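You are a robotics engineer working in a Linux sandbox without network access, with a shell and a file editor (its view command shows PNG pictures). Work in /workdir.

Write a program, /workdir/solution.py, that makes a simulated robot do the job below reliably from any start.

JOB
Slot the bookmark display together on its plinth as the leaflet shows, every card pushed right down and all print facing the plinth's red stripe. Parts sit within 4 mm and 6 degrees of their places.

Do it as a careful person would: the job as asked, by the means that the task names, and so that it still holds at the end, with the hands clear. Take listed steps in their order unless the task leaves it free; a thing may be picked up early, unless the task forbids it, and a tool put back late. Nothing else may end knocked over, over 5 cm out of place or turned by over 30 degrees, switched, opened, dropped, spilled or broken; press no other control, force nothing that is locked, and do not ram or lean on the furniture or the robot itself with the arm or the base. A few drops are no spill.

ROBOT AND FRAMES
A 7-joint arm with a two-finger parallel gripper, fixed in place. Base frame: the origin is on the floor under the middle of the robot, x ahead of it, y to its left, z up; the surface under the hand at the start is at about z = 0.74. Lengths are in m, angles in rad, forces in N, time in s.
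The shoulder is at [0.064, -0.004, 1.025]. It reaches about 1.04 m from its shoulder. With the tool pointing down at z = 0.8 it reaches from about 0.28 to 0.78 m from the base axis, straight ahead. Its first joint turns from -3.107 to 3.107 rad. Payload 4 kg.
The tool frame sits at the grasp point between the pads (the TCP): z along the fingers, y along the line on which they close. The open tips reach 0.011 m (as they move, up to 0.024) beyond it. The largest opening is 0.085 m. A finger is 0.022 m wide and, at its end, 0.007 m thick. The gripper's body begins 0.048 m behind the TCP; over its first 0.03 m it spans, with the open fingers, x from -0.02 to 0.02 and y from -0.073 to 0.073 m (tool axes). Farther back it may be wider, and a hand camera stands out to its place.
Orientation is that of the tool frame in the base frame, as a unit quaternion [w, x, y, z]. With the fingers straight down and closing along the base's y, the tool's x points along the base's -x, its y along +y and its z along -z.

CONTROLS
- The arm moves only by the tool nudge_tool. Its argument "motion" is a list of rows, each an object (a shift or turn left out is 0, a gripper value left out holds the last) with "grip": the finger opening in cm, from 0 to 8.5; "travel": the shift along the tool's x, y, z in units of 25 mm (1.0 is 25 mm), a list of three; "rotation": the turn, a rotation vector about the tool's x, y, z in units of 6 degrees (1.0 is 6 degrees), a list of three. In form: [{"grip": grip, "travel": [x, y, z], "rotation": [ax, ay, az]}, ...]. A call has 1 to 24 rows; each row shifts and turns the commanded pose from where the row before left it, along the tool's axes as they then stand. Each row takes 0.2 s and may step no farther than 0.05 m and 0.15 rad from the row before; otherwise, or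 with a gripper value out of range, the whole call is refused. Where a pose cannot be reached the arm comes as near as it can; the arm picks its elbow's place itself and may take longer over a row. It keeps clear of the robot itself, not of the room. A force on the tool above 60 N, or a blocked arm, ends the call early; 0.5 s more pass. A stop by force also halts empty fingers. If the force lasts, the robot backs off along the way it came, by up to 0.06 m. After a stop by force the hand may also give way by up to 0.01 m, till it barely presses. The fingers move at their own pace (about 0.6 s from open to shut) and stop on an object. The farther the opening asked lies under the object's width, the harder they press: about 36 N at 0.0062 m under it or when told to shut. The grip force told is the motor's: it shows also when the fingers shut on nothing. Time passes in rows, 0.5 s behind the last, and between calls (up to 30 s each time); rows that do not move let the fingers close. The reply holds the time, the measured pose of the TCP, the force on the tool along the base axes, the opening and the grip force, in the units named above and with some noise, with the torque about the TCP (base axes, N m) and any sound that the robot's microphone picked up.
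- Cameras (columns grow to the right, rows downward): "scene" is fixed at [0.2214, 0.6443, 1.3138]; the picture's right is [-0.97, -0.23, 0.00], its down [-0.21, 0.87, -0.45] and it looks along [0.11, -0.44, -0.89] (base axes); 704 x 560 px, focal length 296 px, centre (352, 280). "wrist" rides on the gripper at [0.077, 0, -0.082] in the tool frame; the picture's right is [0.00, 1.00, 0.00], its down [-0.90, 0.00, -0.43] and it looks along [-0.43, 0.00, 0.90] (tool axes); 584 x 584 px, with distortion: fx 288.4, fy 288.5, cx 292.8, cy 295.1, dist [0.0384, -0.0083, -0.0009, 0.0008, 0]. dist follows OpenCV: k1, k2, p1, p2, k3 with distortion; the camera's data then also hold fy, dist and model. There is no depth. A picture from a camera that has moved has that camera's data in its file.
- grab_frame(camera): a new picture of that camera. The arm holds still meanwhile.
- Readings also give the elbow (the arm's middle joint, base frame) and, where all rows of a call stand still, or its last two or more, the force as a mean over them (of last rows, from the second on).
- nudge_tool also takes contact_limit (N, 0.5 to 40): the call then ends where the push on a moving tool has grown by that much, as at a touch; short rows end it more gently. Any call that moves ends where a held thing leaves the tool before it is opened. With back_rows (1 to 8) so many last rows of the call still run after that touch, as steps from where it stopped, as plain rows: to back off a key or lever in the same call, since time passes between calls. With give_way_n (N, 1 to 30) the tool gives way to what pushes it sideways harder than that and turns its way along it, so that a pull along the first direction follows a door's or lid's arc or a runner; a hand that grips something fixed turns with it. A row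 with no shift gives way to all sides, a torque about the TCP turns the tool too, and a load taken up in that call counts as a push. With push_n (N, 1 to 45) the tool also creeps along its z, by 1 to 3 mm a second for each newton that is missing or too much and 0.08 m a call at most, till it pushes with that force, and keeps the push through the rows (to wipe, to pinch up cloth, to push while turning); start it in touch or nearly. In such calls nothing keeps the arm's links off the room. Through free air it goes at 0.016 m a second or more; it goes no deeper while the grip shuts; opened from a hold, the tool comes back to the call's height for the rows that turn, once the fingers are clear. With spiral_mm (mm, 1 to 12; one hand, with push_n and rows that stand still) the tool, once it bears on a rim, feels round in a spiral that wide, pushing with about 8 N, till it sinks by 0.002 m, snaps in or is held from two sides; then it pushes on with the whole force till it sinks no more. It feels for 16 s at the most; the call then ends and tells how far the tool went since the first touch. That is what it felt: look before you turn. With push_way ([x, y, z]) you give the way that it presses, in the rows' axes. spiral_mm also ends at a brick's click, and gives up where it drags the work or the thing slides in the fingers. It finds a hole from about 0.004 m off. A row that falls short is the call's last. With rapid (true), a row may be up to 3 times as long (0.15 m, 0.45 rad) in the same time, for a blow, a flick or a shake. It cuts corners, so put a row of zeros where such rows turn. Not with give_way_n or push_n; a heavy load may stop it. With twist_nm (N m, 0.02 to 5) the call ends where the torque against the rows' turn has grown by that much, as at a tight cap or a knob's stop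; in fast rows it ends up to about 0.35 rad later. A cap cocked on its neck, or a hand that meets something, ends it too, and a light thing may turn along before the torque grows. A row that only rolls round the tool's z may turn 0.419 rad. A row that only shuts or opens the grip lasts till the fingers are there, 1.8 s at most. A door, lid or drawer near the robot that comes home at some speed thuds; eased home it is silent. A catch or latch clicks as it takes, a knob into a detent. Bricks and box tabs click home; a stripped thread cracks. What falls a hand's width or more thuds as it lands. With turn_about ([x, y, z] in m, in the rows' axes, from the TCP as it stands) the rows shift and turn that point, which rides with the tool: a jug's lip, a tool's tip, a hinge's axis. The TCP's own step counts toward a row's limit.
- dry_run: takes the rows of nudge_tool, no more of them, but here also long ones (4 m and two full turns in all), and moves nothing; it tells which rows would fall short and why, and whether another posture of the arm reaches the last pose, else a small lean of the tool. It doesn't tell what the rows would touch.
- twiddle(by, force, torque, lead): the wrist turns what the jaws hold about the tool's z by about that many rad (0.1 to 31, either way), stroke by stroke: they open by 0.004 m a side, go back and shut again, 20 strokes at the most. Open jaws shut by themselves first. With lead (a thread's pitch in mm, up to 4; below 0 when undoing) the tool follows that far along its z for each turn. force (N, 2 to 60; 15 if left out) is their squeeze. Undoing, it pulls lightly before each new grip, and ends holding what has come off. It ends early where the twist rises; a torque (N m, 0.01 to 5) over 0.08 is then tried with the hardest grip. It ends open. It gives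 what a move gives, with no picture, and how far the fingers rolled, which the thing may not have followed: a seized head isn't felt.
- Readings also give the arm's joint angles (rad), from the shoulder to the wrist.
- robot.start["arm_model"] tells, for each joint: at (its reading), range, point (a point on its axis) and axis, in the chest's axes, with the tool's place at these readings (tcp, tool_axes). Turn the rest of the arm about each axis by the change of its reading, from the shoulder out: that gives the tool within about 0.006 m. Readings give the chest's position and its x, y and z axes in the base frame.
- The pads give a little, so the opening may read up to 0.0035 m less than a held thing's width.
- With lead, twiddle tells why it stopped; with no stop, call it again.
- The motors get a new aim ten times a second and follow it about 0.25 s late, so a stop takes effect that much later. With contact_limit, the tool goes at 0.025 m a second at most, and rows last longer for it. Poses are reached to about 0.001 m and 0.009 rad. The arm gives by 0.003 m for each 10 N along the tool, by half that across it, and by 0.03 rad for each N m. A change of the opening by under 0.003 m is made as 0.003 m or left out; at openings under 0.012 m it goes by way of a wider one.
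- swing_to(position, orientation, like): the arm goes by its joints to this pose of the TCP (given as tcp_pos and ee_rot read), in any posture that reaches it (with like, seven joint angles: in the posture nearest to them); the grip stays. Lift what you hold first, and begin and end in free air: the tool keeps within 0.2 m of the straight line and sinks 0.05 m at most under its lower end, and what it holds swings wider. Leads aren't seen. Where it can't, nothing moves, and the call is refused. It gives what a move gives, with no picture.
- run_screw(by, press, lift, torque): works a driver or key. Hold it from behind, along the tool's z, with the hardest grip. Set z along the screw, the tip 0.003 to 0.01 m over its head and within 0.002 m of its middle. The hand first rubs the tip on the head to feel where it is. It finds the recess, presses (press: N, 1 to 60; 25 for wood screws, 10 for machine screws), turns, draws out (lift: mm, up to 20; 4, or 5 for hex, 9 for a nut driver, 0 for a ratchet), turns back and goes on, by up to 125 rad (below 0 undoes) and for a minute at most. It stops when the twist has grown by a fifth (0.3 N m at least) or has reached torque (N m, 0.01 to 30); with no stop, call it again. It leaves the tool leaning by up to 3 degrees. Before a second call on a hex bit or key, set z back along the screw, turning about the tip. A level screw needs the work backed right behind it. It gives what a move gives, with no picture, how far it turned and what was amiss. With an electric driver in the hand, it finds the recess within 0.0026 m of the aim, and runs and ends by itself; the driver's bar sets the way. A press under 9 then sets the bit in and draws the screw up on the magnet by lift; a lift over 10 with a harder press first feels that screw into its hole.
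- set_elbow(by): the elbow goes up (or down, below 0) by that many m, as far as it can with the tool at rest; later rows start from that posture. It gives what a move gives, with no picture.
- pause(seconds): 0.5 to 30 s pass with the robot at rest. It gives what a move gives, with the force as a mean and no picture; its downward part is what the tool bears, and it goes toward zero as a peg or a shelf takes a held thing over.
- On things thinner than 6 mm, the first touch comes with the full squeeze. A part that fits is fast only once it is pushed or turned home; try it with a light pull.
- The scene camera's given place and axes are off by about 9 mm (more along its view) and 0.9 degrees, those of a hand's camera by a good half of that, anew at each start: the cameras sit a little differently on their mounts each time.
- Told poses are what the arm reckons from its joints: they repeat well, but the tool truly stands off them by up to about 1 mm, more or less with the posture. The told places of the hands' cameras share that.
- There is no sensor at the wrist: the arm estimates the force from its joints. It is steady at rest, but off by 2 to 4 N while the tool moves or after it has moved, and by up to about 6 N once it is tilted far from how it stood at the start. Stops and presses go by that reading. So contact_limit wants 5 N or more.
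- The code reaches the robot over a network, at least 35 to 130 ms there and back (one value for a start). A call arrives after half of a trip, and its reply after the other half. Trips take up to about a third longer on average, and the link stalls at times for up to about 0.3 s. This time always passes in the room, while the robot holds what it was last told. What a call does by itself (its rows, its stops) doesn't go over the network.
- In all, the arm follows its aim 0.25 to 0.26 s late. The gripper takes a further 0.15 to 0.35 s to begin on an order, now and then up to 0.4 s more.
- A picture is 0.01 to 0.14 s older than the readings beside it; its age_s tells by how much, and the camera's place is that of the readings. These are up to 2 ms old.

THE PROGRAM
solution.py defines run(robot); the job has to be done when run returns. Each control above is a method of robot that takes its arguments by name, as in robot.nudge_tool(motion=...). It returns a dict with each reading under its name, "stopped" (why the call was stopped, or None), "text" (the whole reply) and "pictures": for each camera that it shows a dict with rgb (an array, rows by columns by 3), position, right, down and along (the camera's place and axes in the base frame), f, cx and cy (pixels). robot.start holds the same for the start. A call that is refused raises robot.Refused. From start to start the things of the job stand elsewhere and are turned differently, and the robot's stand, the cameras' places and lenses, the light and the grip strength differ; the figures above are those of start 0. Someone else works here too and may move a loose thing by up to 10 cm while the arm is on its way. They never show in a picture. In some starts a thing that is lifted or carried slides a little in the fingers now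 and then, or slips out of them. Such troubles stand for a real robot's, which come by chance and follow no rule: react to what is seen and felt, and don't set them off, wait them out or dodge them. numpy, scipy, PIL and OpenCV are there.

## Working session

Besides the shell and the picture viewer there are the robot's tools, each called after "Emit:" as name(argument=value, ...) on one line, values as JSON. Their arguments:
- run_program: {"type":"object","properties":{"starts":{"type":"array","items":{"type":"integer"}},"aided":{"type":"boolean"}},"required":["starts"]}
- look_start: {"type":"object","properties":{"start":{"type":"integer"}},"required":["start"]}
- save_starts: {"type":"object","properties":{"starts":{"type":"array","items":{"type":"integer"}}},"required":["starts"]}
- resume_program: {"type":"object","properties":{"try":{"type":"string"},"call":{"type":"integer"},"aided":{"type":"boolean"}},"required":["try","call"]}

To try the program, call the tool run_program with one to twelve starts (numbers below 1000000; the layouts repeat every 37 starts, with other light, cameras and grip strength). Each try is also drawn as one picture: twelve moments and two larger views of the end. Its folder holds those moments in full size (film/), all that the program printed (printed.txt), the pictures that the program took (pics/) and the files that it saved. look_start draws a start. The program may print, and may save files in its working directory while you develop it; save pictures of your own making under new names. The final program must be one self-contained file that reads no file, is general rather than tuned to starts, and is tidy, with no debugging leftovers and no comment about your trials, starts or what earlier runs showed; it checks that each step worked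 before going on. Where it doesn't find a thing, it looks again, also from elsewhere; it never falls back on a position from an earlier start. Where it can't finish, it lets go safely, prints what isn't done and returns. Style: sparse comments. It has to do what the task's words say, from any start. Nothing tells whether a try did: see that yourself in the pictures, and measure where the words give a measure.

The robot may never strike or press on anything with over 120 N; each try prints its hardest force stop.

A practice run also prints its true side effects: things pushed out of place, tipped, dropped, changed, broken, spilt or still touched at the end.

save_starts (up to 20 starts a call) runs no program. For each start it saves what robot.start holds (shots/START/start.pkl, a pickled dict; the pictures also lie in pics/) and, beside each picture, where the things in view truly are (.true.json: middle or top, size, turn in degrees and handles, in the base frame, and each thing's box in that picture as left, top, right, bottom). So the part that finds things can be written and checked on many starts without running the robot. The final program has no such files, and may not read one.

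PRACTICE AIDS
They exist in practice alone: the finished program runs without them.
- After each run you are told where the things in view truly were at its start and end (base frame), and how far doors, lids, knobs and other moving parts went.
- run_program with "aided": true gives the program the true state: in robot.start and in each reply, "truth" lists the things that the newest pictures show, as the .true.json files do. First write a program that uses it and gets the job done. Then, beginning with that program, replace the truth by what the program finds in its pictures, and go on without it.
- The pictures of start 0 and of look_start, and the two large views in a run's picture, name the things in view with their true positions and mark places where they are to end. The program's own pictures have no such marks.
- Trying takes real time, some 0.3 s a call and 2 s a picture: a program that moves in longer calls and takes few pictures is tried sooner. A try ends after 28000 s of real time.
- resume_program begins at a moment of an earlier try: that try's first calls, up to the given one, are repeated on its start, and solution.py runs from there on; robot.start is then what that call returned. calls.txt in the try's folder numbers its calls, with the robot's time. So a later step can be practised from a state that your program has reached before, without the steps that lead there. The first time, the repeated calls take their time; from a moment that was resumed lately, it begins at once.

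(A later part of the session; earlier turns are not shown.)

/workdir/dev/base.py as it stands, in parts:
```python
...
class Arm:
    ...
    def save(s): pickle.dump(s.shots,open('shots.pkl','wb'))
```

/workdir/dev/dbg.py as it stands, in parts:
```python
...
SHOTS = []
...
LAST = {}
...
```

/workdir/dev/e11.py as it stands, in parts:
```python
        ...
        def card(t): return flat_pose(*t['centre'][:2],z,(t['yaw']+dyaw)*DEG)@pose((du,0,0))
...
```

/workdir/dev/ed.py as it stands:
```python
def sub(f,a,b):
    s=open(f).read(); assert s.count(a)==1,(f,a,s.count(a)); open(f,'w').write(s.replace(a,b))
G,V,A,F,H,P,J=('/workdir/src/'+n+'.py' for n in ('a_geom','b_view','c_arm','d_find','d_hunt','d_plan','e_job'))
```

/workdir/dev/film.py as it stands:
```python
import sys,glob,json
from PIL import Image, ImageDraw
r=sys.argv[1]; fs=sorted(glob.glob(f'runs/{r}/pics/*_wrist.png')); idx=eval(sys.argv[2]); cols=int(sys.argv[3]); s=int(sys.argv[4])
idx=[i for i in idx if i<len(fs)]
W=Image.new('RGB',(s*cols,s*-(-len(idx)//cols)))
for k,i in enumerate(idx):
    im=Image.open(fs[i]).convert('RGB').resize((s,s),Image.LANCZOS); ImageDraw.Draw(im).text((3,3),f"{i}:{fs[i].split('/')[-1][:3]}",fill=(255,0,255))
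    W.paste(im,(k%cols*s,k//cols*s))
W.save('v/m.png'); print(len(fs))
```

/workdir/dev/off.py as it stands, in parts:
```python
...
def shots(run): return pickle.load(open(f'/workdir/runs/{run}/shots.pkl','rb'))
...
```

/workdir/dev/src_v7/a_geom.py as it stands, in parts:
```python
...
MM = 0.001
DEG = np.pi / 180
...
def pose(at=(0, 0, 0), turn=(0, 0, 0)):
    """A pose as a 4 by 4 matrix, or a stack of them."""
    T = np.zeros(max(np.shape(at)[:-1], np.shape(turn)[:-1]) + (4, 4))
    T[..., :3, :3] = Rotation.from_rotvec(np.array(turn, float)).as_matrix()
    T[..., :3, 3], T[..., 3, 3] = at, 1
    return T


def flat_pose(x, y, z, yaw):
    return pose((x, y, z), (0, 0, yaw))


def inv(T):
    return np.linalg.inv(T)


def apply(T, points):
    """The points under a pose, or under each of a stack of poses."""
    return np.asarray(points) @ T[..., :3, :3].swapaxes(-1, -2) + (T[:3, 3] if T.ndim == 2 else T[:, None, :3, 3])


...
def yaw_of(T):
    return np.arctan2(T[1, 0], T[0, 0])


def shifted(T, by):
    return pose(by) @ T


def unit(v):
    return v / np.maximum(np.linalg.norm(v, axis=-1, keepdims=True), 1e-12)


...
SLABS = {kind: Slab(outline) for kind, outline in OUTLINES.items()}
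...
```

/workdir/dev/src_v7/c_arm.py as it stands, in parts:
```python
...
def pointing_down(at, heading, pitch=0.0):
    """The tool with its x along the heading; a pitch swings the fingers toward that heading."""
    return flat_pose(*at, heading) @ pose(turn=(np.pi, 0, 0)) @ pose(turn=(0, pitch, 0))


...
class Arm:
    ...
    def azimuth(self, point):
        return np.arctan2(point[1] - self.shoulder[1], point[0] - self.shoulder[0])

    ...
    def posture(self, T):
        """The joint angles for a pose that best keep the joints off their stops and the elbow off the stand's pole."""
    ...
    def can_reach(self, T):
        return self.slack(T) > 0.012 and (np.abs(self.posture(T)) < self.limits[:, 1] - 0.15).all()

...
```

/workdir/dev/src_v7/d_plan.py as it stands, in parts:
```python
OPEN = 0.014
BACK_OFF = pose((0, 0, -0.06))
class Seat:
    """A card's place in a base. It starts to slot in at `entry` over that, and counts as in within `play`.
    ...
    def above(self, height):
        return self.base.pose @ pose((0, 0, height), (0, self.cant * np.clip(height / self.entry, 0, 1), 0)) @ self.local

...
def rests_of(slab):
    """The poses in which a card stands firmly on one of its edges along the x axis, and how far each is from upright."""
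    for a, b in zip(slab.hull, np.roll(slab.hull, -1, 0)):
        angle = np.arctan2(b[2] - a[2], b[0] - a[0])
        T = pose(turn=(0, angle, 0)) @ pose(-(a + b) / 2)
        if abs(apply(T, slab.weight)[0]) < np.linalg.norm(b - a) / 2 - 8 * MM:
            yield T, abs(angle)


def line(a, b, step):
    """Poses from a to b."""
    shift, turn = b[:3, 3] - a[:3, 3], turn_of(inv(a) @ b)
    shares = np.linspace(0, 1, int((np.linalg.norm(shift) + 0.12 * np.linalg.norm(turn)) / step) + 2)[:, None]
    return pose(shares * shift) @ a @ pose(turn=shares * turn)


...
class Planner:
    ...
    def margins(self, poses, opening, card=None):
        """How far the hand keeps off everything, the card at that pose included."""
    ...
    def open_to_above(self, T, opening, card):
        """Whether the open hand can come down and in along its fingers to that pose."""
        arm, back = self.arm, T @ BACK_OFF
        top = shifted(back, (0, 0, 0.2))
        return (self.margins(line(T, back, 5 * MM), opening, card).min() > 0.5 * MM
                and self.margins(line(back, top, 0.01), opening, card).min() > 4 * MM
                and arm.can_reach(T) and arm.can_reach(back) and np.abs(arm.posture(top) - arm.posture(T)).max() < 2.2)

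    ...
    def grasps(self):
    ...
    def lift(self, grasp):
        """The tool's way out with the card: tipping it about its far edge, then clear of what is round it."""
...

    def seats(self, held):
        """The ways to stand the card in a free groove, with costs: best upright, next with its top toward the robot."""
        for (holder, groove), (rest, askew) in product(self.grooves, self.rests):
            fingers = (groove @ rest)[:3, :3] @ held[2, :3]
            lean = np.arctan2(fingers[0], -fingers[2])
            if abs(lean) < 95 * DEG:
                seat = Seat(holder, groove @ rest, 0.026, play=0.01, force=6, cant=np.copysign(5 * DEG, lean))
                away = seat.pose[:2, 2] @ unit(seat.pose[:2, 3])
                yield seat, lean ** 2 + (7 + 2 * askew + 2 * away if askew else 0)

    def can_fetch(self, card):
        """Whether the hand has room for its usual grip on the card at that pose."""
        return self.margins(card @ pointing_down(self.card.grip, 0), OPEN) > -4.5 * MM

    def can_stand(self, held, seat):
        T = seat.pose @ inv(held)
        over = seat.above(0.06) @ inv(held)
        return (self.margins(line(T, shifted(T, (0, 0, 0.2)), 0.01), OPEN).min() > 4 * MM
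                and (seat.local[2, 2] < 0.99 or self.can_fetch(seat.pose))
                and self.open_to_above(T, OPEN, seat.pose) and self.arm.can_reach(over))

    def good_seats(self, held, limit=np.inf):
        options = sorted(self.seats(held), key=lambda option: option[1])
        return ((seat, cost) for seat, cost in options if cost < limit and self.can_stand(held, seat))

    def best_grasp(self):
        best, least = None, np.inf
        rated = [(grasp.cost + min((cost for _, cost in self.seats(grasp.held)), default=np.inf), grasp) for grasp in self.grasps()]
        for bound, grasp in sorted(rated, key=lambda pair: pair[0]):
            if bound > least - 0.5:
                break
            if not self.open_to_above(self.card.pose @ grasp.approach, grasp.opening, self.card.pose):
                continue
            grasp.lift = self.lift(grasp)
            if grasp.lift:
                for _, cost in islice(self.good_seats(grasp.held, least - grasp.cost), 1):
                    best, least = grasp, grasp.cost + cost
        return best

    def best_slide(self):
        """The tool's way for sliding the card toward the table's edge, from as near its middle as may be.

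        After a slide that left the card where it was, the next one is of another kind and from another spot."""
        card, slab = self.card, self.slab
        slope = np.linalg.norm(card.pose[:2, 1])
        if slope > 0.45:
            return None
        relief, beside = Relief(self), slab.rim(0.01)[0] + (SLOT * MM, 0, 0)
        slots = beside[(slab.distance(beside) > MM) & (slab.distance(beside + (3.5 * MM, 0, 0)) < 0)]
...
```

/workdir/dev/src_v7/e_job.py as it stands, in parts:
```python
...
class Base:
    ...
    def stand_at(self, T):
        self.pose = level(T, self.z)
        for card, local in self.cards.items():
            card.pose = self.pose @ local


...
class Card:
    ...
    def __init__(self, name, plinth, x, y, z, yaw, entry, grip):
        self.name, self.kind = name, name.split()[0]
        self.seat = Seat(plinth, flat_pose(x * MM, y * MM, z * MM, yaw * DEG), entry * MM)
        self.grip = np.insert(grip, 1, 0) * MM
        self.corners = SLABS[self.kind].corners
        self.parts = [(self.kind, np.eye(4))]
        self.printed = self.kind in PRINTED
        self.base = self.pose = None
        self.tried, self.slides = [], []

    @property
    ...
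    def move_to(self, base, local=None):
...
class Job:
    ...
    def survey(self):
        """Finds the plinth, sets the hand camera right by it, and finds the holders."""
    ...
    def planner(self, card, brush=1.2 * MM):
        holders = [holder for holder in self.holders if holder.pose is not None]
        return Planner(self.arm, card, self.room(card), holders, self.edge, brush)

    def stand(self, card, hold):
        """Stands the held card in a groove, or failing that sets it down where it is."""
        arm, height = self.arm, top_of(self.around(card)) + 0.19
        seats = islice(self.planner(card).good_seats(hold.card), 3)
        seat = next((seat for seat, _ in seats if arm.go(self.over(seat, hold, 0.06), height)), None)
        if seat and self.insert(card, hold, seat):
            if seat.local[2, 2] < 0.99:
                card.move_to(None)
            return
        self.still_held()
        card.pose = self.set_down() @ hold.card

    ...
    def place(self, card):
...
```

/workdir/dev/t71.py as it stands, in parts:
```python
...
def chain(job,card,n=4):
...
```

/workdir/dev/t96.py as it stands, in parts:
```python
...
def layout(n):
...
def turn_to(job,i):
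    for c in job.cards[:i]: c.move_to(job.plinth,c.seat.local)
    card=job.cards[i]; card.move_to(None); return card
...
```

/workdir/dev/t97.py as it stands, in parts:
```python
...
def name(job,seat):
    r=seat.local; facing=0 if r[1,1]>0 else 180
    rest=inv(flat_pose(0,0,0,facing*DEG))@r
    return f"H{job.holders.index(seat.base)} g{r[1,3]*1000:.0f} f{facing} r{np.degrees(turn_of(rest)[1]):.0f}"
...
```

```bash
cd /workdir && ls runs/104_start99/film; python3 - <<'E'
import glob,json
from PIL import Image
fs=sorted(glob.glob('runs/104_start99/pics/*_wrist.png')); fl=sorted(glob.glob('runs/104_start99/film/*'))
W=Image.new('RGB',(1600,800))
a=Image.open(fl[5]).convert('RGB'); print(a.size,fl[5]); w,h=a.size
W.paste(a.crop((int(w*.42),int(h*.25),int(w*.72),int(h*.25+w*.3))).resize((400,400),Image.LANCZOS),(0,0))
for k,i in enumerate((30,31,32,33,34,37,38)):
    im=Image.open(fs[i]).convert('RGB').crop((130,70,450,390)).resize((400,400),Image.LANCZOS); W.paste(im,((k+1)%4*400,(k+1)//4*400))
W.save('v/m.png')
for i in (30,31): 
    d=json.load(open(fs[i][:-4]+'.json')); print({k:[round(x,3) for x in d[k]] for k in('position','along','down','right')})
E
python3 - <<'E'
exec(open('/workdir/dev/t96.py').read().rsplit("if __name__",1)[0])
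for k in('side','divider'):
    s=SLABS[k]; M=cv2.moments(np.float32(s.outline*1000)); print(k,s.weight*1000,M['m10']/M['m00'],M['m01']/M['m00'])
import json
for p in (0,1):
    for l in open(f'/tmp/one_{p}.jsonl'):
        if '"same"' in l: print(l.strip())
E
```

```text
00_0s.png
01_23s.png
02_76s.png
03_121s.png
04_183s.png
05_248s.png
06_369s.png
07_507s.png
08_710s.png
09_889s.png
10_1159s.png
11_1237s.png
(640, 400) runs/104_start99/film/05_248s.png
{'position': [0.156, 0.333, 0.824], 'along': [0.579, -0.661, -0.477], 'down': [-0.703, -0.701, 0.118], 'right': [0.413, -0.267, 0.871]}
{'position': [0.221, 0.488, 1.032], 'along': [0.001, -0.01, -1.0], 'down': [-0.271, -0.962, 0.01], 'right': [0.963, -0.271, 0.004]}
side [10.63450292  0.         36.09064327] 9.160789485391147 38.45876683259411
divider [-5.92243767  0.         63.51800554] -5.5116543448162565 60.36446914438693
{"n": 24, "i": 1, "g": 0.055, "f": 0.0, "r": 3, "askew": 90, "away": -0.9288870076083977, "nxt": "same", "t": 25.062071084976196}
{"n": 35, "i": 0, "g": -0.055, "f": 0.0, "r": 3, "askew": 90, "away": -0.963332701276137, "nxt": "same", "t": 21.81163787841797}
{"n": 9, "i": 0, "g": -0.055, "f": 0.0, "r": 3, "askew": 90, "away": -0.9959420202808938, "nxt": "same", "t": 19.95458984375}
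{"n": 22, "i": 0, "g": -0.055, "f": 0.0, "r": 2, "askew": 151, "away": -0.4798116049838999, "nxt": "same", "t": 8.23137354850769}
{"n": 9, "i": 0, "g": -0.055, "f": 0.0, "r": 3, "askew": 90, "away": -0.9959420202808938, "nxt": "same", "t": 20.2719829082489}
```

View /workdir/v/m.png

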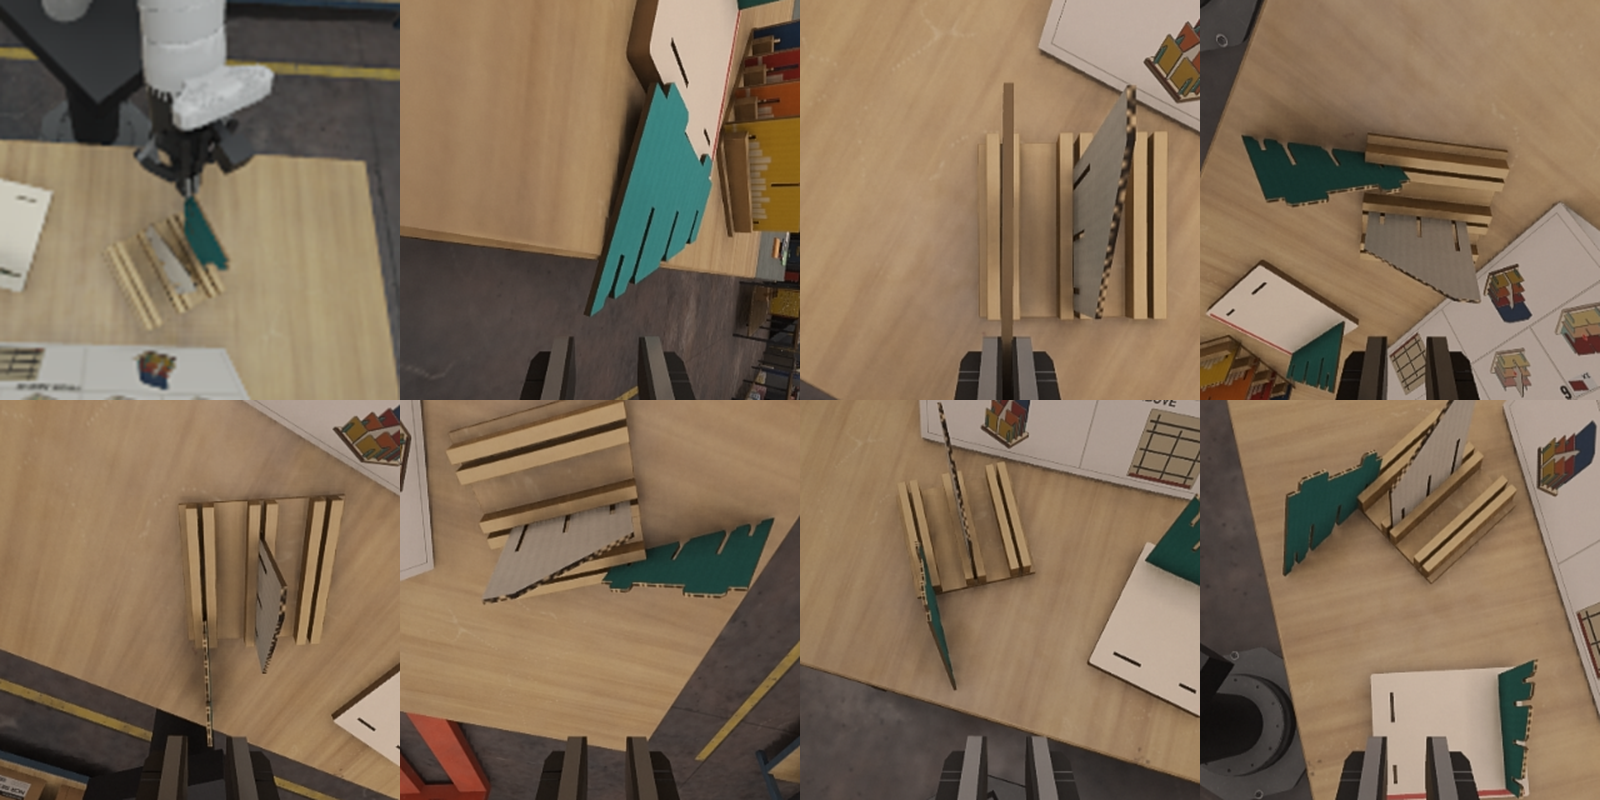

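```bash
cd /workdir && python3 - <<'E'
exec(open('dev/ed.py').read())
sub(P,'''    """The poses in which a card stands firmly on one of its edges along the x axis, and how far each is from upright."""
''','''    """The poses in which a card stands on an edge, centred along the x axis, and how far each is from upright."""
''')
sub(P,'''            yield T, abs(angle)
''','''            along = apply(T, slab.hull)[:, 0]
            yield shifted(T, (-(along.min() + along.max()) / 2, 0, 0)), abs(angle)
''')
sub(P,'''        """The ways to stand the card in a free groove, with costs: best upright, next with its top toward the robot."""
''','''        """The ways to stand the card in a free groove, with costs.

        Best is upright; next come stances that it hasn't had yet, and those with its top toward the robot."""
''')
sub(P,'''                yield seat, lean ** 2 + (7 + 2 * askew + 2 * away if askew else 0)
''','''                stale = np.maximum(1 - np.linalg.norm((stances - seat.pose) * (1, 1, 1, 2), axis=(1, 2)), 0).sum()
                yield seat, lean ** 2 + (7 + 2 * askew + 2 * away + 10 * stale if askew else 0)
''')
sub(P,'''        for (holder, groove), (rest, askew) in product(self.grooves, self.rests):
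''','''        stances = np.array([self.card.pose, *self.card.stances])
        for (holder, groove), (rest, askew) in product(self.grooves, self.rests):
''')
sub(J,'''        self.tried, self.slides = [], []
''','''        self.tried, self.slides, self.stances = [], [], []
''')
sub(J,'''            if seat.local[2, 2] < 0.99:
                card.move_to(None)
''','''            if seat.local[2, 2] < 0.99:
                card.stances.append(card.pose)
                card.move_to(None)
''')
E
cat > dev/t99.py <<'E'
exec(open('/workdir/dev/t97.py').read().rsplit("if __name__",1)[0])
variant=sys.argv[1]; rng=np.random.default_rng(5); out=open(f'/tmp/chain_{variant}.jsonl','w'); t00=time.time()
all_rests=rests_of
if variant=='noshort':
    def rests_of(slab): return list(all_rests(slab))[:3 if slab is SLABS['side'] else 4]
cases=[(25,1,.055,0,2),(25,1,.055,np.pi,2),(24,1,.055,0,3),(35,0,-.055,0,3),(9,0,-.055,0,3),(22,0,-.055,0,2)]
for n in rng.permutation(37):
    for f in (0,np.pi):
        i=int(rng.integers(2)); cases.append((int(n),i,float(rng.choice([-.055,.055][:i+1])),f,2))
for n,i,g,f,r in cases:
    job=layout(n); card=turn_to(job,i); H=job.holders[0]
    if n==25: H.stand_at(flat_pose(.297,.524,0,70*DEG))
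    card.pose=H.pose@flat_pose(0,g,0,f)@list(all_rests(SLABS[card.kind]))[r][0]; t0=time.time(); chain=[]
    for _ in range(8):
        P=job.planner(card); G=P.best_grasp()
        if not G: chain.append(None); break
        card.tried.append(card.pose@G.approach)
        seat=next(P.good_seats(G.held))[0]; chain.append(name(job,seat))
        if seat.local[2,2]>.99: break
        card.pose=seat.pose; card.stances.append(card.pose)
    out.write(json.dumps(dict(case=(n,i,g,round(f),r),chain=chain,t=round(time.time()-t0)))+'\n'); out.flush()
E
export OMP_NUM_THREADS=1 OPENBLAS_NUM_THREADS=1; (timeout 560 python3 dev/t99.py all & timeout 560 python3 dev/t99.py noshort; wait); for v in all noshort; do echo $v; cat /tmp/chain_$v.jsonl | tr -d '"{}' ; done
```

```text
all
case: [25, 1, 0.055, 0, 2], chain: [H0 g-55 f180 r-90, H0 g55 f0 r-90, H0 g55 f180 r-90, H0 g55 f0 r-151, H0 g-55 f180 r-151, H0 g-55 f0 r-151, H0 g55 f180 r-151, H0 g55 f0 r-151], t: 267
noshort
case: [25, 1, 0.055, 0, 2], chain: [H0 g-55 f180 r-151, H0 g55 f0 r-151, H0 g55 f180 r-151, H0 g-55 f0 r-151, H0 g-55 f180 r-151, H0 g55 f0 r-151, H0 g55 f180 r-151, H0 g-55 f0 r-151], t: 164
case: [25, 1, 0.055, 3, 2], chain: [H0 g55 f0 r-151, H0 g-55 f180 r-151, H0 g-55 f0 r-151, H0 g55 f180 r-151, H0 g55 f0 r-151, H0 g-55 f180 r-151, H0 g-55 f0 r-151, H0 g55 f180 r-151], t: 154
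case: [24, 1, 0.055, 0, 3], chain: [H0 g55 f0 r-151, H0 g55 f180 r-151, H0 g-55 f0 r-151, H0 g-55 f180 r-151, H0 g-55 f0 r-151, H0 g55 f180 r-151, H0 g55 f0 r-151, H0 g-55 f180 r-151], t: 190
```

```bash
cd /workdir && cat > dev/t100.py <<'E'
exec(open('/workdir/dev/t97.py').read().rsplit("if __name__",1)[0])
def why_open(P,T,opening,card):
    arm=P.arm; back=T@BACK_OFF; top=shifted(back,(0,0,.2))
    if P.margins(line(T,back,5*MM),opening,card).min()<=.5*MM: return 'in'
    if P.margins(line(back,top,.01),opening,card).min()<=4*MM: return 'above'
    if not arm.can_reach(T): return 'reach'+str(np.flatnonzero(np.abs(arm.posture(T))>=arm.limits[:,1]-.15)+1)
    if not arm.can_reach(back): return 'reach back'+str(np.flatnonzero(np.abs(arm.posture(back))>=arm.limits[:,1]-.15)+1)
    if np.abs(arm.posture(top)-arm.posture(T)).max()>=2.2: return 'flip'
def diagnose(job,card,want):
    P=job.planner(card); C=collections.Counter()
    for g in P.grasps():
        up=[s for s,c in P.seats(g.held) if name(job,s).split()[-1] in want]
        if not up or abs(g.approach[1,2])>.01: continue
        T=card.pose@g.approach; out=unit(T[:2,3])
        tag=lambda T:f"lean{np.degrees(np.arccos(-T[2,2]))*np.sign(T[:2,2]@out):.0f} cam{'far' if T[:2,0]@out>0 else 'near'}"
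        k=why_open(P,T,g.opening,card.pose)
        if k: C[tag(T),'pick '+k]+=1; continue
        if not P.lift(g): C[tag(T),'lift']+=1; continue
        for s in up:
            S=s.pose@inv(g.held)
            if P.margins(line(S,shifted(S,(0,0,.2)),.01),OPEN).min()<=4*MM: k='down'
            elif s.local[2,2]>.99 and not P.can_fetch(s.pose): k='fetch'
            else: k=why_open(P,S,OPEN,s.pose) or ('ok' if job.arm.can_reach(s.above(.06)@inv(g.held)) else 'over')
            C[tag(T),name(job,s)+' '+tag(S)+' '+k]+=1
    D=collections.defaultdict(list)
    for (a,b),v in sorted(C.items()): D[a].append(f'{b}:{v}')
    for a in D: print('  ',a,'|',' | '.join(D[a]))
if __name__=='__main__':
  for n,i,g,f,r in eval(sys.argv[1]):
    job=layout(n); card=turn_to(job,i); H=job.holders[0]
    if n==25: H.stand_at(flat_pose(.297,.524,0,70*DEG))
    card.pose=H.pose@flat_pose(0,g,0,f)@list(rests_of(SLABS[card.kind]))[r][0]
    print(n,H.pose[:2,3],'groove vs radial',np.degrees(yaw_of(H.pose)-job.arm.azimuth(H.pose[:3,3])).round(),job.arm.limits[:,1])
    diagnose(job,card,sys.argv[2].split(','))
E
python3 dev/t100.py "[(25,1,.055,0,3),(9,0,-.055,0,3)]" r0,r-0
```

```text
25 [0.297 0.524] groove vs radial 4.0 [3.05433 2.19911 3.05433 2.53073 3.05433 2.04204 3.05433]
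   lean-0 camfar | H0 g-55 f0 r0 lean-90 camnear down:40 | H0 g-55 f0 r0 lean-90 camnear reach[6]:2 | H0 g-55 f180 r0 lean90 camfar down:40 | H0 g-55 f180 r0 lean90 camfar reach[4 6]:2 | H0 g55 f0 r0 lean-90 camnear down:40 | H0 g55 f0 r0 lean-90 camnear reach[6]:2 | H0 g55 f180 r0 lean90 camfar down:40 | H0 g55 f180 r0 lean90 camfar reach[4 6]:2
   lean-0 camnear | H0 g-55 f0 r0 lean-90 camfar down:16 | H0 g-55 f0 r0 lean-90 camfar reach[6]:26 | H0 g-55 f180 r0 lean90 camnear down:16 | H0 g-55 f180 r0 lean90 camnear reach[4 6]:14 | H0 g-55 f180 r0 lean90 camnear reach[6]:12 | H0 g55 f0 r0 lean-90 camfar down:16 | H0 g55 f0 r0 lean-90 camfar reach[6 7]:26 | H0 g55 f180 r0 lean90 camnear down:16 | H0 g55 f180 r0 lean90 camnear reach[4 6]:23 | H0 g55 f180 r0 lean90 camnear reach[6]:3
   lean15 camfar | H0 g-55 f0 r0 lean-75 camfar down:26 | H0 g-55 f0 r0 lean-75 camfar reach[6]:18 | H0 g-55 f180 r0 lean75 camnear down:26 | H0 g-55 f180 r0 lean75 camnear reach[4]:18 | H0 g55 f0 r0 lean-75 camfar down:26 | H0 g55 f0 r0 lean-75 camfar reach[6]:18 | H0 g55 f180 r0 lean75 camnear down:26 | H0 g55 f180 r0 lean75 camnear reach[4 5 6]:14 | H0 g55 f180 r0 lean75 camnear reach[4 5]:4
   lean15 camnear | H0 g-55 f0 r0 lean-75 camnear down:10 | H0 g-55 f0 r0 lean-75 camnear reach[6]:34 | H0 g-55 f180 r0 lean75 camfar down:10 | H0 g-55 f180 r0 lean75 camfar reach[4]:34 | H0 g55 f0 r0 lean-75 camnear down:10 | H0 g55 f0 r0 lean-75 camnear reach[6 7]:34 | H0 g55 f180 r0 lean75 camfar down:10 | H0 g55 f180 r0 lean75 camfar reach[4 5 6]:20 | H0 g55 f180 r0 lean75 camfar reach[4 5]:10 | H0 g55 f180 r0 lean75 camfar reach[4 6]:4
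   lean30 camfar | H0 g-55 f0 r0 lean-60 camfar down:13 | H0 g-55 f0 r0 lean-60 camfar reach[6]:30 | H0 g-55 f180 r0 lean60 camnear down:13 | H0 g-55 f180 r0 lean60 camnear reach[4]:30 | H0 g55 f0 r0 lean-60 camfar down:13 | H0 g55 f0 r0 lean-60 camfar reach[6]:30 | H0 g55 f180 r0 lean60 camnear down:13 | H0 g55 f180 r0 lean60 camnear reach[4 5]:14 | H0 g55 f180 r0 lean60 camnear reach[4]:16
   lean30 camnear | H0 g-55 f0 r0 lean-60 camnear down:10 | H0 g-55 f0 r0 lean-60 camnear reach[6 7]:24 | H0 g-55 f180 r0 lean60 camfar down:10 | H0 g-55 f180 r0 lean60 camfar reach[4]:24 | H0 g55 f0 r0 lean-60 camnear down:10 | H0 g55 f0 r0 lean-60 camnear reach[6 7]:24 | H0 g55 f180 r0 lean60 camfar down:10 | H0 g55 f180 r0 lean60 camfar reach[4 5]:13 | H0 g55 f180 r0 lean60 camfar reach[4]:11 | pick flip:9
   lean45 camfar | pick flip:37 | pick reach back[4]:6
   lean45 camnear | H0 g-55 f0 r0 lean-45 camnear down:9 | H0 g-55 f0 r0 lean-45 camnear reach[6 7]:11 | H0 g-55 f180 r0 lean45 camfar down:9 | H0 g-55 f180 r0 lean45 camfar reach back[4]:11 | H0 g55 f0 r0 lean-45 camnear down:9 | H0 g55 f0 r0 lean-45 camnear reach[6 7]:11 | H0 g55 f180 r0 lean45 camfar down:9 | H0 g55 f180 r0 lean45 camfar reach back[4]:3 | H0 g55 f180 r0 lean45 camfar reach[4]:8 | pick flip:14 | pick in:3 | pick reach back[4]:6
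   lean74 camfar | pick reach[4 5]:28 | pick reach[5]:2
   lean74 camnear | pick reach[4 5]:18
   lean89 camfar | pick above:2 | pick reach[4 6]:16 | pick reach[6]:13
   lean89 camnear | pick reach[4 6]:7
9 [0.198  0.5805] groove vs radial -5.0 [3.05433 2.19911 3.05433 2.53073 3.05433 2.04204 3.05433]
   lean-0 camfar | H0 g-55 f0 r0 lean-90 camnear down:40 | H0 g-55 f0 r0 lean-90 camnear reach[6]:2 | H0 g-55 f180 r0 lean90 camfar down:40 | H0 g-55 f180 r0 lean90 camfar reach[4 6]:2
   lean-0 camnear | H0 g-55 f0 r0 lean-90 camfar down:16 | H0 g-55 f0 r0 lean-90 camfar reach[6 7]:26 | H0 g-55 f180 r0 lean90 camnear down:16 | H0 g-55 f180 r0 lean90 camnear reach[4 6]:15 | H0 g-55 f180 r0 lean90 camnear reach[6]:11
   lean15 camfar | H0 g-55 f0 r0 lean-75 camfar down:26 | H0 g-55 f0 r0 lean-75 camfar reach[6]:18 | H0 g-55 f180 r0 lean75 camnear down:26 | H0 g-55 f180 r0 lean75 camnear reach[4 5]:18
   lean15 camnear | H0 g-55 f0 r0 lean-75 camnear down:10 | H0 g-55 f0 r0 lean-75 camnear reach[6 7]:34 | H0 g-55 f180 r0 lean75 camfar down:10 | H0 g-55 f180 r0 lean75 camfar reach[4 5]:32 | H0 g-55 f180 r0 lean75 camfar reach[4]:2
   lean30 camfar | H0 g-55 f0 r0 lean-60 camfar down:13 | H0 g-55 f0 r0 lean-60 camfar reach[6]:30 | H0 g-55 f180 r0 lean60 camnear down:13 | H0 g-55 f180 r0 lean60 camnear reach[4 5]:13 | H0 g-55 f180 r0 lean60 camnear reach[4]:17
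   lean30 camnear | H0 g-55 f0 r0 lean-60 camnear down:10 | H0 g-55 f0 r0 lean-60 camnear reach[6 7]:32 | H0 g-55 f180 r0 lean60 camfar down:10 | H0 g-55 f180 r0 lean60 camfar reach[4 5]:16 | H0 g-55 f180 r0 lean60 camfar reach[4]:16 | pick flip:1
   lean45 camfar | pick flip:43
   lean45 camnear | H0 g-55 f0 r0 lean-45 camnear down:9 | H0 g-55 f0 r0 lean-45 camnear reach[6 7]:16 | H0 g-55 f180 r0 lean45 camfar down:9 | H0 g-55 f180 r0 lean45 camfar reach back[4]:16 | pick flip:15 | pick in:3
   lean74 camfar | pick reach[4 5]:21 | pick reach[5]:9
   lean74 camnear | pick reach[4 5]:18
   lean89 camfar | pick above:2 | pick reach back[6]:1 | pick reach[4 6]:11 | pick reach[6]:17
   lean89 camnear | pick reach[4 6]:7
```

```bash
cd /workdir && python3 - <<'E'
import glob,pickle,numpy as np
for f in sorted(glob.glob('runs/*/shots.pkl')):
    try: S=pickle.load(open(f,'rb'))
    except Exception as e: continue
    seq=[]
    for s in S:
        T=s.get('last')
        if T is None or not str(s.get('card')).startswith('side'): continue
        k='flat' if abs(T[2,1])>.2 else int(round(np.degrees(np.arctan2(-T[2,0],T[2,2]))))
        if not seq or seq[-1]!=k: seq.append(k)
    if any(k!='flat' and abs(k)>20 for k in seq): print(f.split('/')[1],seq)
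E
cat dev/lim.py | head -30
```

```text
075_start56 [0, 'flat', -154, -90]
076_start18 ['flat', -154, -90]
090_start4 ['flat', 90]
091_start14 ['flat', 90]
092_start3 ['flat', -152, -90]
093_start3 ['flat', -151, -90]
101_start4 ['flat', -90]

_sl = Job.slide
def sl(self, card):
    LAST['n'] = LAST.get('n', 0) + 1
    if LAST['n'] > 4: raise Unfinished('test')
    _sl(self, card)
Job.slide = sl
```

```bash
cd /workdir && python3 - <<'E'
exec(open('dev/ed.py').read())
s=open(P).read()
a=s.index('    def seats(self, held):'); b=s.index('    def good_seats(')
s=s[:a]+'''    def can_fetch(self, card):
        """Whether the hand has room for its usual grip on the card at that pose."""
        return self.margins(card @ pointing_down(self.card.grip, 0), OPEN) > -4.5 * MM

    @cached_property
    def stands(self):
        """The ways to stand the card in a free groove, with costs.

        Best is upright, then on a corner from which it settles upright. Else it needs a further grip:
        from a stance that it hasn't had yet, and rather with its top toward the robot."""
        found, stances = [], np.array([self.card.pose, *self.card.stances])
        for (holder, groove), (rest, askew) in product(self.grooves, self.rests):
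            settled = holder.pose @ groove @ rest
            if not askew and not self.can_fetch(settled):
                continue
            stale = np.maximum(1 - np.linalg.norm((stances - settled) * (1, 1, 1, 2), axis=(1, 2)), 0).sum()
            cost = 7 + 2 * askew + 2 * settled[:2, 2] @ unit(settled[:2, 3]) + 5 * stale if askew else 0
            for way, tip in product((-DEG, DEG), (0,) if askew else (0, 15, 30)):
                local = pose(turn=(0, way * tip, 0)) @ groove @ rest
                local[2, 3] -= apply(local, self.slab.hull)[:, 2].min()
                found.append((Seat(holder, local, 0.026, play=0.01, force=6, cant=5 * way), cost + tip / 10))
        return found

    def seats(self, held):
        """The stands that suit a grip, with a cost added for the hand's lean."""
        for seat, cost in self.stands:
            along, _, up = seat.local[:3, :3] @ held[2, :3]
            lean = np.arctan2(along, -up)
            if abs(lean) < 95 * DEG and lean * seat.cant >= 0:
                yield seat, cost + lean ** 2

    def can_stand(self, held, seat):
        T = seat.pose @ inv(held)
        over = seat.above(0.06) @ inv(held)
        return (self.arm.can_reach(over) and self.open_to_above(T, OPEN, seat.pose)
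                and self.margins(line(T, shifted(T, (0, 0, 0.2)), 0.01), OPEN).min() > 4 * MM)

'''+s[b:]
open(P,'w').write(s)
E
sed -i 's/^for n,i,g,f,r in cases:/for n,i,g,f,r in cases[int(sys.argv[2])::2]:/' dev/t99.py
export OMP_NUM_THREADS=1 OPENBLAS_NUM_THREADS=1; (timeout 560 python3 dev/t99.py a0 0 & timeout 560 python3 dev/t99.py a1 1; wait); for v in a0 a1; do echo $v; cat /tmp/chain_$v.jsonl | tr -d '"{}' | sed 's/H0 //g; s/case: //; s/chain: //' ; done
```

```text
a0
[25, 1, 0.055, 0, 2], [g-55 f180 r-90, g-55 f180 r-30, g-55 f180 r-15, g-55 f180 r0], t: 29
[24, 1, 0.055, 0, 3], [g-55 f0 r-15, g-55 f0 r0], t: 7
[9, 0, -0.055, 0, 3], [g-55 f180 r-15, g-55 f180 r0], t: 5
[6, 1, 0.055, 0, 2], [g55 f180 r-90, g55 f180 r-30, g-55 f180 r0], t: 26
[31, 0, -0.055, 0, 2], [g-55 f180 r-90, g-55 f180 r-30, g-55 f180 r0], t: 23
[17, 1, 0.055, 0, 2], [g55 f180 r-15, g-55 f180 r0], t: 5
[2, 0, -0.055, 0, 2], [g-55 f0 r-90, g-55 f180 r-15, g-55 f180 r0], t: 11
[24, 0, -0.055, 0, 2], [g-55 f180 r-151, g-55 f0 r-90, g-55 f0 r-30, g-55 f180 r0], t: 30
[36, 1, -0.055, 0, 2], [g55 f180 r-90, g-55 f180 r-30, g-55 f180 r0], t: 26
[27, 1, -0.055, 0, 2], [g-55 f180 r-90, g-55 f180 r-30, g-55 f180 r0], t: 31
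[12, 0, -0.055, 0, 2], [g-55 f180 r-30, g-55 f180 r0], t: 5
[9, 0, -0.055, 0, 2], [g-55 f180 r-90, g-55 f180 r-30, g-55 f180 r-15, g-55 f180 r-15, g-55 f180 r0], t: 29
[7, 0, -0.055, 0, 2], [g-55 f180 r-15, g-55 f180 r0], t: 4
[34, 1, 0.055, 0, 2], [g-55 f180 r-30, g-55 f180 r0], t: 6
[35, 0, -0.055, 0, 2], [g-55 f0 r-90, g-55 f180 r-15, g-55 f0 r0], t: 20
[32, 0, -0.055, 0, 2], [g-55 f180 r-15, g-55 f180 r0], t: 5
[11, 1, -0.055, 0, 2], [g-55 f180 r-15, g-55 f180 r0], t: 4
[23, 0, -0.055, 0, 2], [g-55 f180 r-15, g-55 f180 r0], t: 5
[19, 0, -0.055, 0, 2], [g-55 f180 r-15, g-55 f180 r0], t: 4
[28, 0, -0.055, 0, 2], [g-55 f180 r-15, g-55 f180 r0], t: 5
[22, 0, -0.055, 0, 2], [g-55 f180 r-151, g-55 f0 r-90, g-55 f0 r-30, g-55 f0 r-30, g-55 f0 r0], t: 33
[25, 1, 0.055, 0, 2], [g-55 f180 r-90, g-55 f180 r-30, g-55 f180 r-15, g-55 f180 r0], t: 28
[3, 0, -0.055, 0, 2], [g-55 f0 r-90, g-55 f180 r0], t: 12
[26, 1, 0.055, 0, 2], [g55 f180 r-15, g-55 f180 r0], t: 5
[8, 0, -0.055, 0, 2], [g-55 f180 r-15, g-55 f180 r0], t: 4
[30, 1, 0.055, 0, 2], [g55 f180 r-15, g-55 f180 r0], t: 5
[13, 0, -0.055, 0, 2], [g-55 f180 r-15, g-55 f180 r0], t: 4
[29, 0, -0.055, 0, 2], [g-55 f180 r-30, g-55 f180 r0], t: 5
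[1, 0, -0.055, 0, 2], [g-55 f180 r-30, g-55 f180 r0], t: 5
[16, 1, 0.055, 0, 2], [g55 f180 r-15, g-55 f180 r0], t: 5
[33, 0, -0.055, 0, 2], [g-55 f180 r-30, g-55 f180 r0], t: 5
[20, 1, -0.055, 0, 2], [g-55 f0 r-90, g55 f180 r0], t: 8
[21, 0, -0.055, 0, 2], [g-55 f180 r-90, g-55 f0 r-30, g-55 f180 r0], t: 22
[14, 0, -0.055, 0, 2], [g-55 f0 r-90, g-55 f180 r-15, g-55 f180 r0], t: 10
[18, 0, -0.055, 0, 2], [g-55 f180 r-15, g-55 f180 r0], t: 5
[4, 1, -0.055, 0, 2], [g-55 f180 r-15, g-55 f180 r0], t: 5
[5, 1, 0.055, 0, 2], [g-55 f180 r-15, g-55 f180 r0], t: 5
[15, 1, -0.055, 0, 2], [g55 f180 r-30, g-55 f180 r0], t: 6
[10, 0, -0.055, 0, 2], [g-55 f180 r-15, g-55 f180 r0], t: 4
[0, 1, -0.055, 0, 2], [g-55 f180 r-90, g55 f180 r-30, g55 f180 r0], t: 15
a1
[25, 1, 0.055, 3, 2], [g55 f0 r-151, g-55 f180 r-90, g-55 f180 r-30, g-55 f180 r-15, g-55 f180 r0], t: 32
[35, 0, -0.055, 0, 3], [g-55 f180 r-15, g-55 f0 r0], t: 7
[22, 0, -0.055, 0, 2], [g-55 f180 r-151, g-55 f0 r-90, g-55 f0 r-30, g-55 f0 r-30, g-55 f0 r0], t: 33
[6, 1, 0.055, 3, 2], [g-55 f0 r-151, g55 f180 r-90, g55 f180 r-30, g-55 f180 r0], t: 28
[31, 0, -0.055, 3, 2], [g-55 f0 r-151, g-55 f180 r-90, g-55 f180 r-30, g-55 f180 r-15, g-55 f180 r0], t: 33
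[17, 1, -0.055, 3, 2], [g-55 f0 r-151, g55 f180 r-30, g-55 f180 r0], t: 14
[2, 1, -0.055, 3, 2], [g-55 f0 r-151, g55 f180 r-30, g55 f180 r0], t: 13
[24, 1, -0.055, 3, 2], [g-55 f0 r-90, g-55 f0 r-30, g-55 f180 r0], t: 16
[36, 0, -0.055, 3, 2], [g-55 f0 r-151, g-55 f180 r-90, g-55 f180 r-30, g-55 f180 r-15, g-55 f180 r0], t: 31
[27, 0, -0.055, 3, 2], [g-55 f0 r-151, g-55 f180 r-90, g-55 f180 r-30, g-55 f180 r-15, g-55 f180 r0], t: 36
[12, 0, -0.055, 3, 2], [g-55 f0 r-151, g-55 f180 r-30, g-55 f180 r0], t: 13
[9, 1, 0.055, 3, 2], [g55 f0 r-151, g-55 f0 r-90, g55 f180 r0], t: 18
[7, 0, -0.055, 3, 2], [g-55 f0 r-151, g-55 f180 r-15, g-55 f180 r0], t: 12
[34, 0, -0.055, 3, 2], [g-55 f0 r-151, g-55 f180 r-30, g-55 f180 r0], t: 13
[35, 0, -0.055, 3, 2], [g-55 f0 r-151, g-55 f0 r-90, g-55 f180 r-15, g-55 f0 r0], t: 25
[32, 1, 0.055, 3, 2], [g-55 f0 r-151, g-55 f180 r-15, g-55 f180 r0], t: 13
[11, 1, 0.055, 3, 2], [g55 f0 r90, g-55 f0 r30, g-55 f0 r0], t: 13
[23, 1, -0.055, 3, 2], [g-55 f0 r-151, g-55 f180 r-15, g-55 f180 r0], t: 13
[19, 1, 0.055, 3, 2], [g55 f0 r90, g-55 f0 r30, g-55 f0 r0], t: 17
[28, 1, 0.055, 3, 2], [g-55 f0 r-151, g-55 f180 r-15, g-55 f180 r0], t: 12
[22, 0, -0.055, 3, 2], [g-55 f0 r-90, g-55 f0 r-30, g-55 f0 r0], t: 14
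[25, 1, -0.055, 3, 2], [g55 f0 r-151, g-55 f180 r-90, g-55 f180 r-30, g-55 f180 r-15, g-55 f180 r0], t: 33
[3, 1, -0.055, 3, 2], [g-55 f0 r-151, g55 f180 r-30, g-55 f180 r0], t: 13
[26, 0, -0.055, 3, 2], [g-55 f0 r-151, g-55 f180 r-15, g-55 f180 r0], t: 11
[8, 1, -0.055, 3, 2], [g-55 f0 r-151, g-55 f180 r-15, g-55 f180 r0], t: 12
[30, 1, 0.055, 3, 2], [g-55 f0 r-151, g55 f180 r-15, g-55 f180 r0], t: 12
[13, 1, -0.055, 3, 2], [g-55 f0 r-151, g55 f180 r-15, g-55 f180 r0], t: 11
[29, 1, 0.055, 3, 2], [g-55 f0 r-151, g55 f180 r-15, g-55 f180 r0], t: 12
[1, 0, -0.055, 3, 2], [g-55 f0 r-151, g-55 f180 r-30, g-55 f180 r0], t: 12
[16, 1, 0.055, 3, 2], [g-55 f0 r-151, g55 f180 r-30, g-55 f180 r0], t: 13
[33, 0, -0.055, 3, 2], [g-55 f0 r-90, g-55 f180 r0], t: 8
[20, 0, -0.055, 3, 2], [g-55 f0 r-90, g-55 f0 r-15, g-55 f0 r0], t: 12
```

```bash
cd /workdir && cat > dev/res6.py <<'E'

# practice only: surveys anew, then recovers the second side card from where it stands
def run(robot):
    first = pickle.load(open('/workdir/shots/25/start.pkl', 'rb'))
    for k in ('arm_model', 'chest position'): robot.start.setdefault(k, first[k])
    job = Job(robot); job.cards[0].move_to(job.plinth, job.cards[0].seat.local)
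    card = job.cards[1]; card.move_to(None); LAST['card'] = card.name
    card.pose = flat_pose(0.23, 0.48, 0.757, 1.2)
    try:
        job.survey(); job.place(card); print('placed')
    except Unfinished as why: print('Not done:', why)
    finally: pickle.dump(SHOTS, open('shots.pkl', 'wb'))
E
grep -n "seats\|can_stand\|rests" dev/dbg.py src/*.py; ./mk dev/res6.py; python3 -c "import solution"
```

```text
src/c_arm.py:50:        self.tool_seats = []
src/c_arm.py:210:        if len(self.tool_seats) < 12:
src/c_arm.py:212:            self.tool_seats.append(np.r_[seat[:3, 3], turn_of(seat)])
src/c_arm.py:213:        seat = np.mean(self.tool_seats, 0)
src/d_plan.py:28:def rests_of(slab):
src/d_plan.py:66:        self.rests = list(rests_of(self.slab))
src/d_plan.py:148:        for (holder, groove), (rest, askew) in product(self.grooves, self.rests):
src/d_plan.py:160:    def seats(self, held):
src/d_plan.py:168:    def can_stand(self, held, seat):
src/d_plan.py:174:    def good_seats(self, held, limit=np.inf):
src/d_plan.py:175:        options = sorted(self.seats(held), key=lambda option: option[1])
src/d_plan.py:176:        return ((seat, cost) for seat, cost in options if cost < limit and self.can_stand(held, seat))
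src/d_plan.py:180:        rated = [(grasp.cost + min((cost for _, cost in self.seats(grasp.held)), default=np.inf), grasp) for grasp in self.grasps()]
src/d_plan.py:188:                for _, cost in islice(self.good_seats(grasp.held, least - grasp.cost), 1):
src/e_job.py:401:        seats = islice(self.planner(card).good_seats(hold.card), 3)
src/e_job.py:402:        seat = next((seat for seat, _ in seats if arm.go(self.over(seat, hold, 0.06), height)), None)
src/e_job.py:437:                    for rest, _ in planner.rests for along in np.arange(-12, 13) * 6 * MM]
```

Emit:
resume_program(try="104_start99", call=102)

```text
start 99: the program ran to its end; ended at 626 s after 136 calls; force stops 0; side effects: none; picture: runs/105_start99/film.png
truly, at the start (base frame, m): display plinth middle [0.447, 0.286, 0.746], turned 34.0 degrees; yellow tier card middle [0.519, 0.115, 0.781], turned -75.0 degrees; orange tier card middle [0.566, 0.127, 0.793], turned -75.0 degrees; red tier card middle [0.612, 0.139, 0.804], turned -75.0 degrees; header card middle [0.659, 0.152, 0.818], turned -75.0 degrees; side card middle [0.337, 0.5, 0.809], turned -15.0 degrees; side card middle [0.231, 0.529, 0.809], turned -15.0 degrees; divider card middle [0.281, 0.505, 0.813], turned -15.0 degrees; grooved card holder middle [0.284, 0.515, 0.753], turned 75.0 degrees; bookmark display leaflet middle [0.516, 0.589, 0.873], turned -43.0 degrees
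truly, at the end (base frame, m): display plinth middle [0.446, 0.286, 0.746], turned 34.0 degrees; yellow tier card middle [0.519, 0.115, 0.781], turned -75.0 degrees; orange tier card middle [0.566, 0.127, 0.793], turned -75.0 degrees; red tier card middle [0.612, 0.139, 0.804], turned -75.0 degrees; header card middle [0.659, 0.152, 0.818], turned -75.0 degrees; side card middle [0.497, 0.322, 0.804], turned 34.0 degrees; side card middle [0.395, 0.251, 0.804], turned 34.0 degrees; divider card middle [0.284, 0.51, 0.813], turned -16.0 degrees; grooved card holder middle [0.589, 0.133, 0.753], turned -75.0 degrees; grooved card holder middle [0.286, 0.52, 0.753], turned 74.0 degrees
  plan cost 0.3 open 0.013 pitch 0 at [51.5  0.  -1.9] 17s
  stand side card 2 calls 47-59 26s base None 
  plan cost 0.3 open 0.013 pitch 0 at [58.8  0.  46.6] 5s
  stop ['stand', 'rescue', 'place'] None call 85
  stand side card 2 calls 84-96 21s base None 
placed
```

```bash
cd /workdir && cut -c1-200 runs/105_start99/log.txt | tail -42; python3 dev/film.py 105_start99 "[8,10,15,16,17,19,24,25,26,28,33,34,35,36,37,38,39,40]" 6 260
```

```text
    fit side 1 0.36 1637 [-2.2 -0.4  1.7 -0.5 -2.6 -0.7] 
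    fit side 1 0.86 1744 [-3.9 -0.4 -1.7 -0.6  0.2 -0. ] 
    fit side 1 0.32 1813 [-4.4  3.2  4.5  1.4 -0.9 -1.3] 
    fit side 1 0.40 1677 [-0.1  4.1 -4.8  1.3  0.7  2.2] 
    fit groove 4 0.87 2855 [-0.  -0.  -1.3 -0.  -0.   0. ] 
  seek side card 2 calls 96-111 35s base 1 
    swing like [1.54, 0.76, 0.69, 1.1, -0.46, 1.43, -2.77] got [1.54, 0.74, 0.68, 1.12, -0.44, 1.43, -2.78]
[34] close_look<locate<fetch t=586.8 call=114
    fit side 1 0.92 381 [ 0.9  0.5 -0.7 -0.   0.  -0. ] 
    fit side 1 0.20 386 [13.   8.7  0.  -0.1  0.   5.5] 
    fit side 1 0.50 382 [-13.3  -1.5   0.    0.    0.   -1.8] 
  locate -> True
[35] grab<fetch<place t=588.7 call=116
    fit side 1 0.81 219 [ 0.4  0.3 -0.1 -0.   0.  -0.1] 
[36] grab<fetch<place t=593.2 call=119
  grab -> ok
[37] watch<lift<fetch t=594.5 call=121
    hold 0.99  [-0.2  0.1  0.2 -0. ] 
  lift -> True
[38] watch<sight<carry t=607.9 call=125
    hold 0.96  [-0.   0.2 -0.   0. ] 
    fit plinth 3 0.85 756 [-0.1 -0.1 -0.  -0.  -0.   0.1] 
  sight -> True
  carry -> True
[39] watch<sight<insert t=615.6 call=127
    hold 0.96  [ 0.2  0.2 -0.2  0.1] 
    fit plinth 3 0.83 448 [ 0.   0.7  0.8 -0.   0.  -0.2] 
  sight -> True
    nudge_tool 5 15 tcp [0.3909, 0.2582, 0.8223] F [0.6, -0.3, 2.9] o 0.0038 STOP stopped in row 5: the force on the tool changed by as much as was asked; the commanded pos 
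[40] watch<press<insert t=619.2 call=130
    hold 0.95  [ 0.1  0.3 -0.3  0. ] 
    gap -0.0 F [ 0.6 -0.3  2.9]
  press -> True
  insert -> True
  fetch -> None
    swing like [0.59, 0.13, -0.0, 1.96, -0.0, 1.05, 1.58] got [0.59, 0.13, 0.0, 1.96, 0.0, 1.05, 1.58]
[41] close_look<seated<place t=626.4 call=136
    fit plinth 4 0.85 873 [-0.4 -0.8  0.4 -0.  -0.   0.1] 
    fit side 1 0.88 380 [-0.5 -0.2 -1.7  0.2  0.3 -0.1] 
    gap -1.3 F [1.1 0.8 0.6]
  seated -> True
  place -> None
41
```

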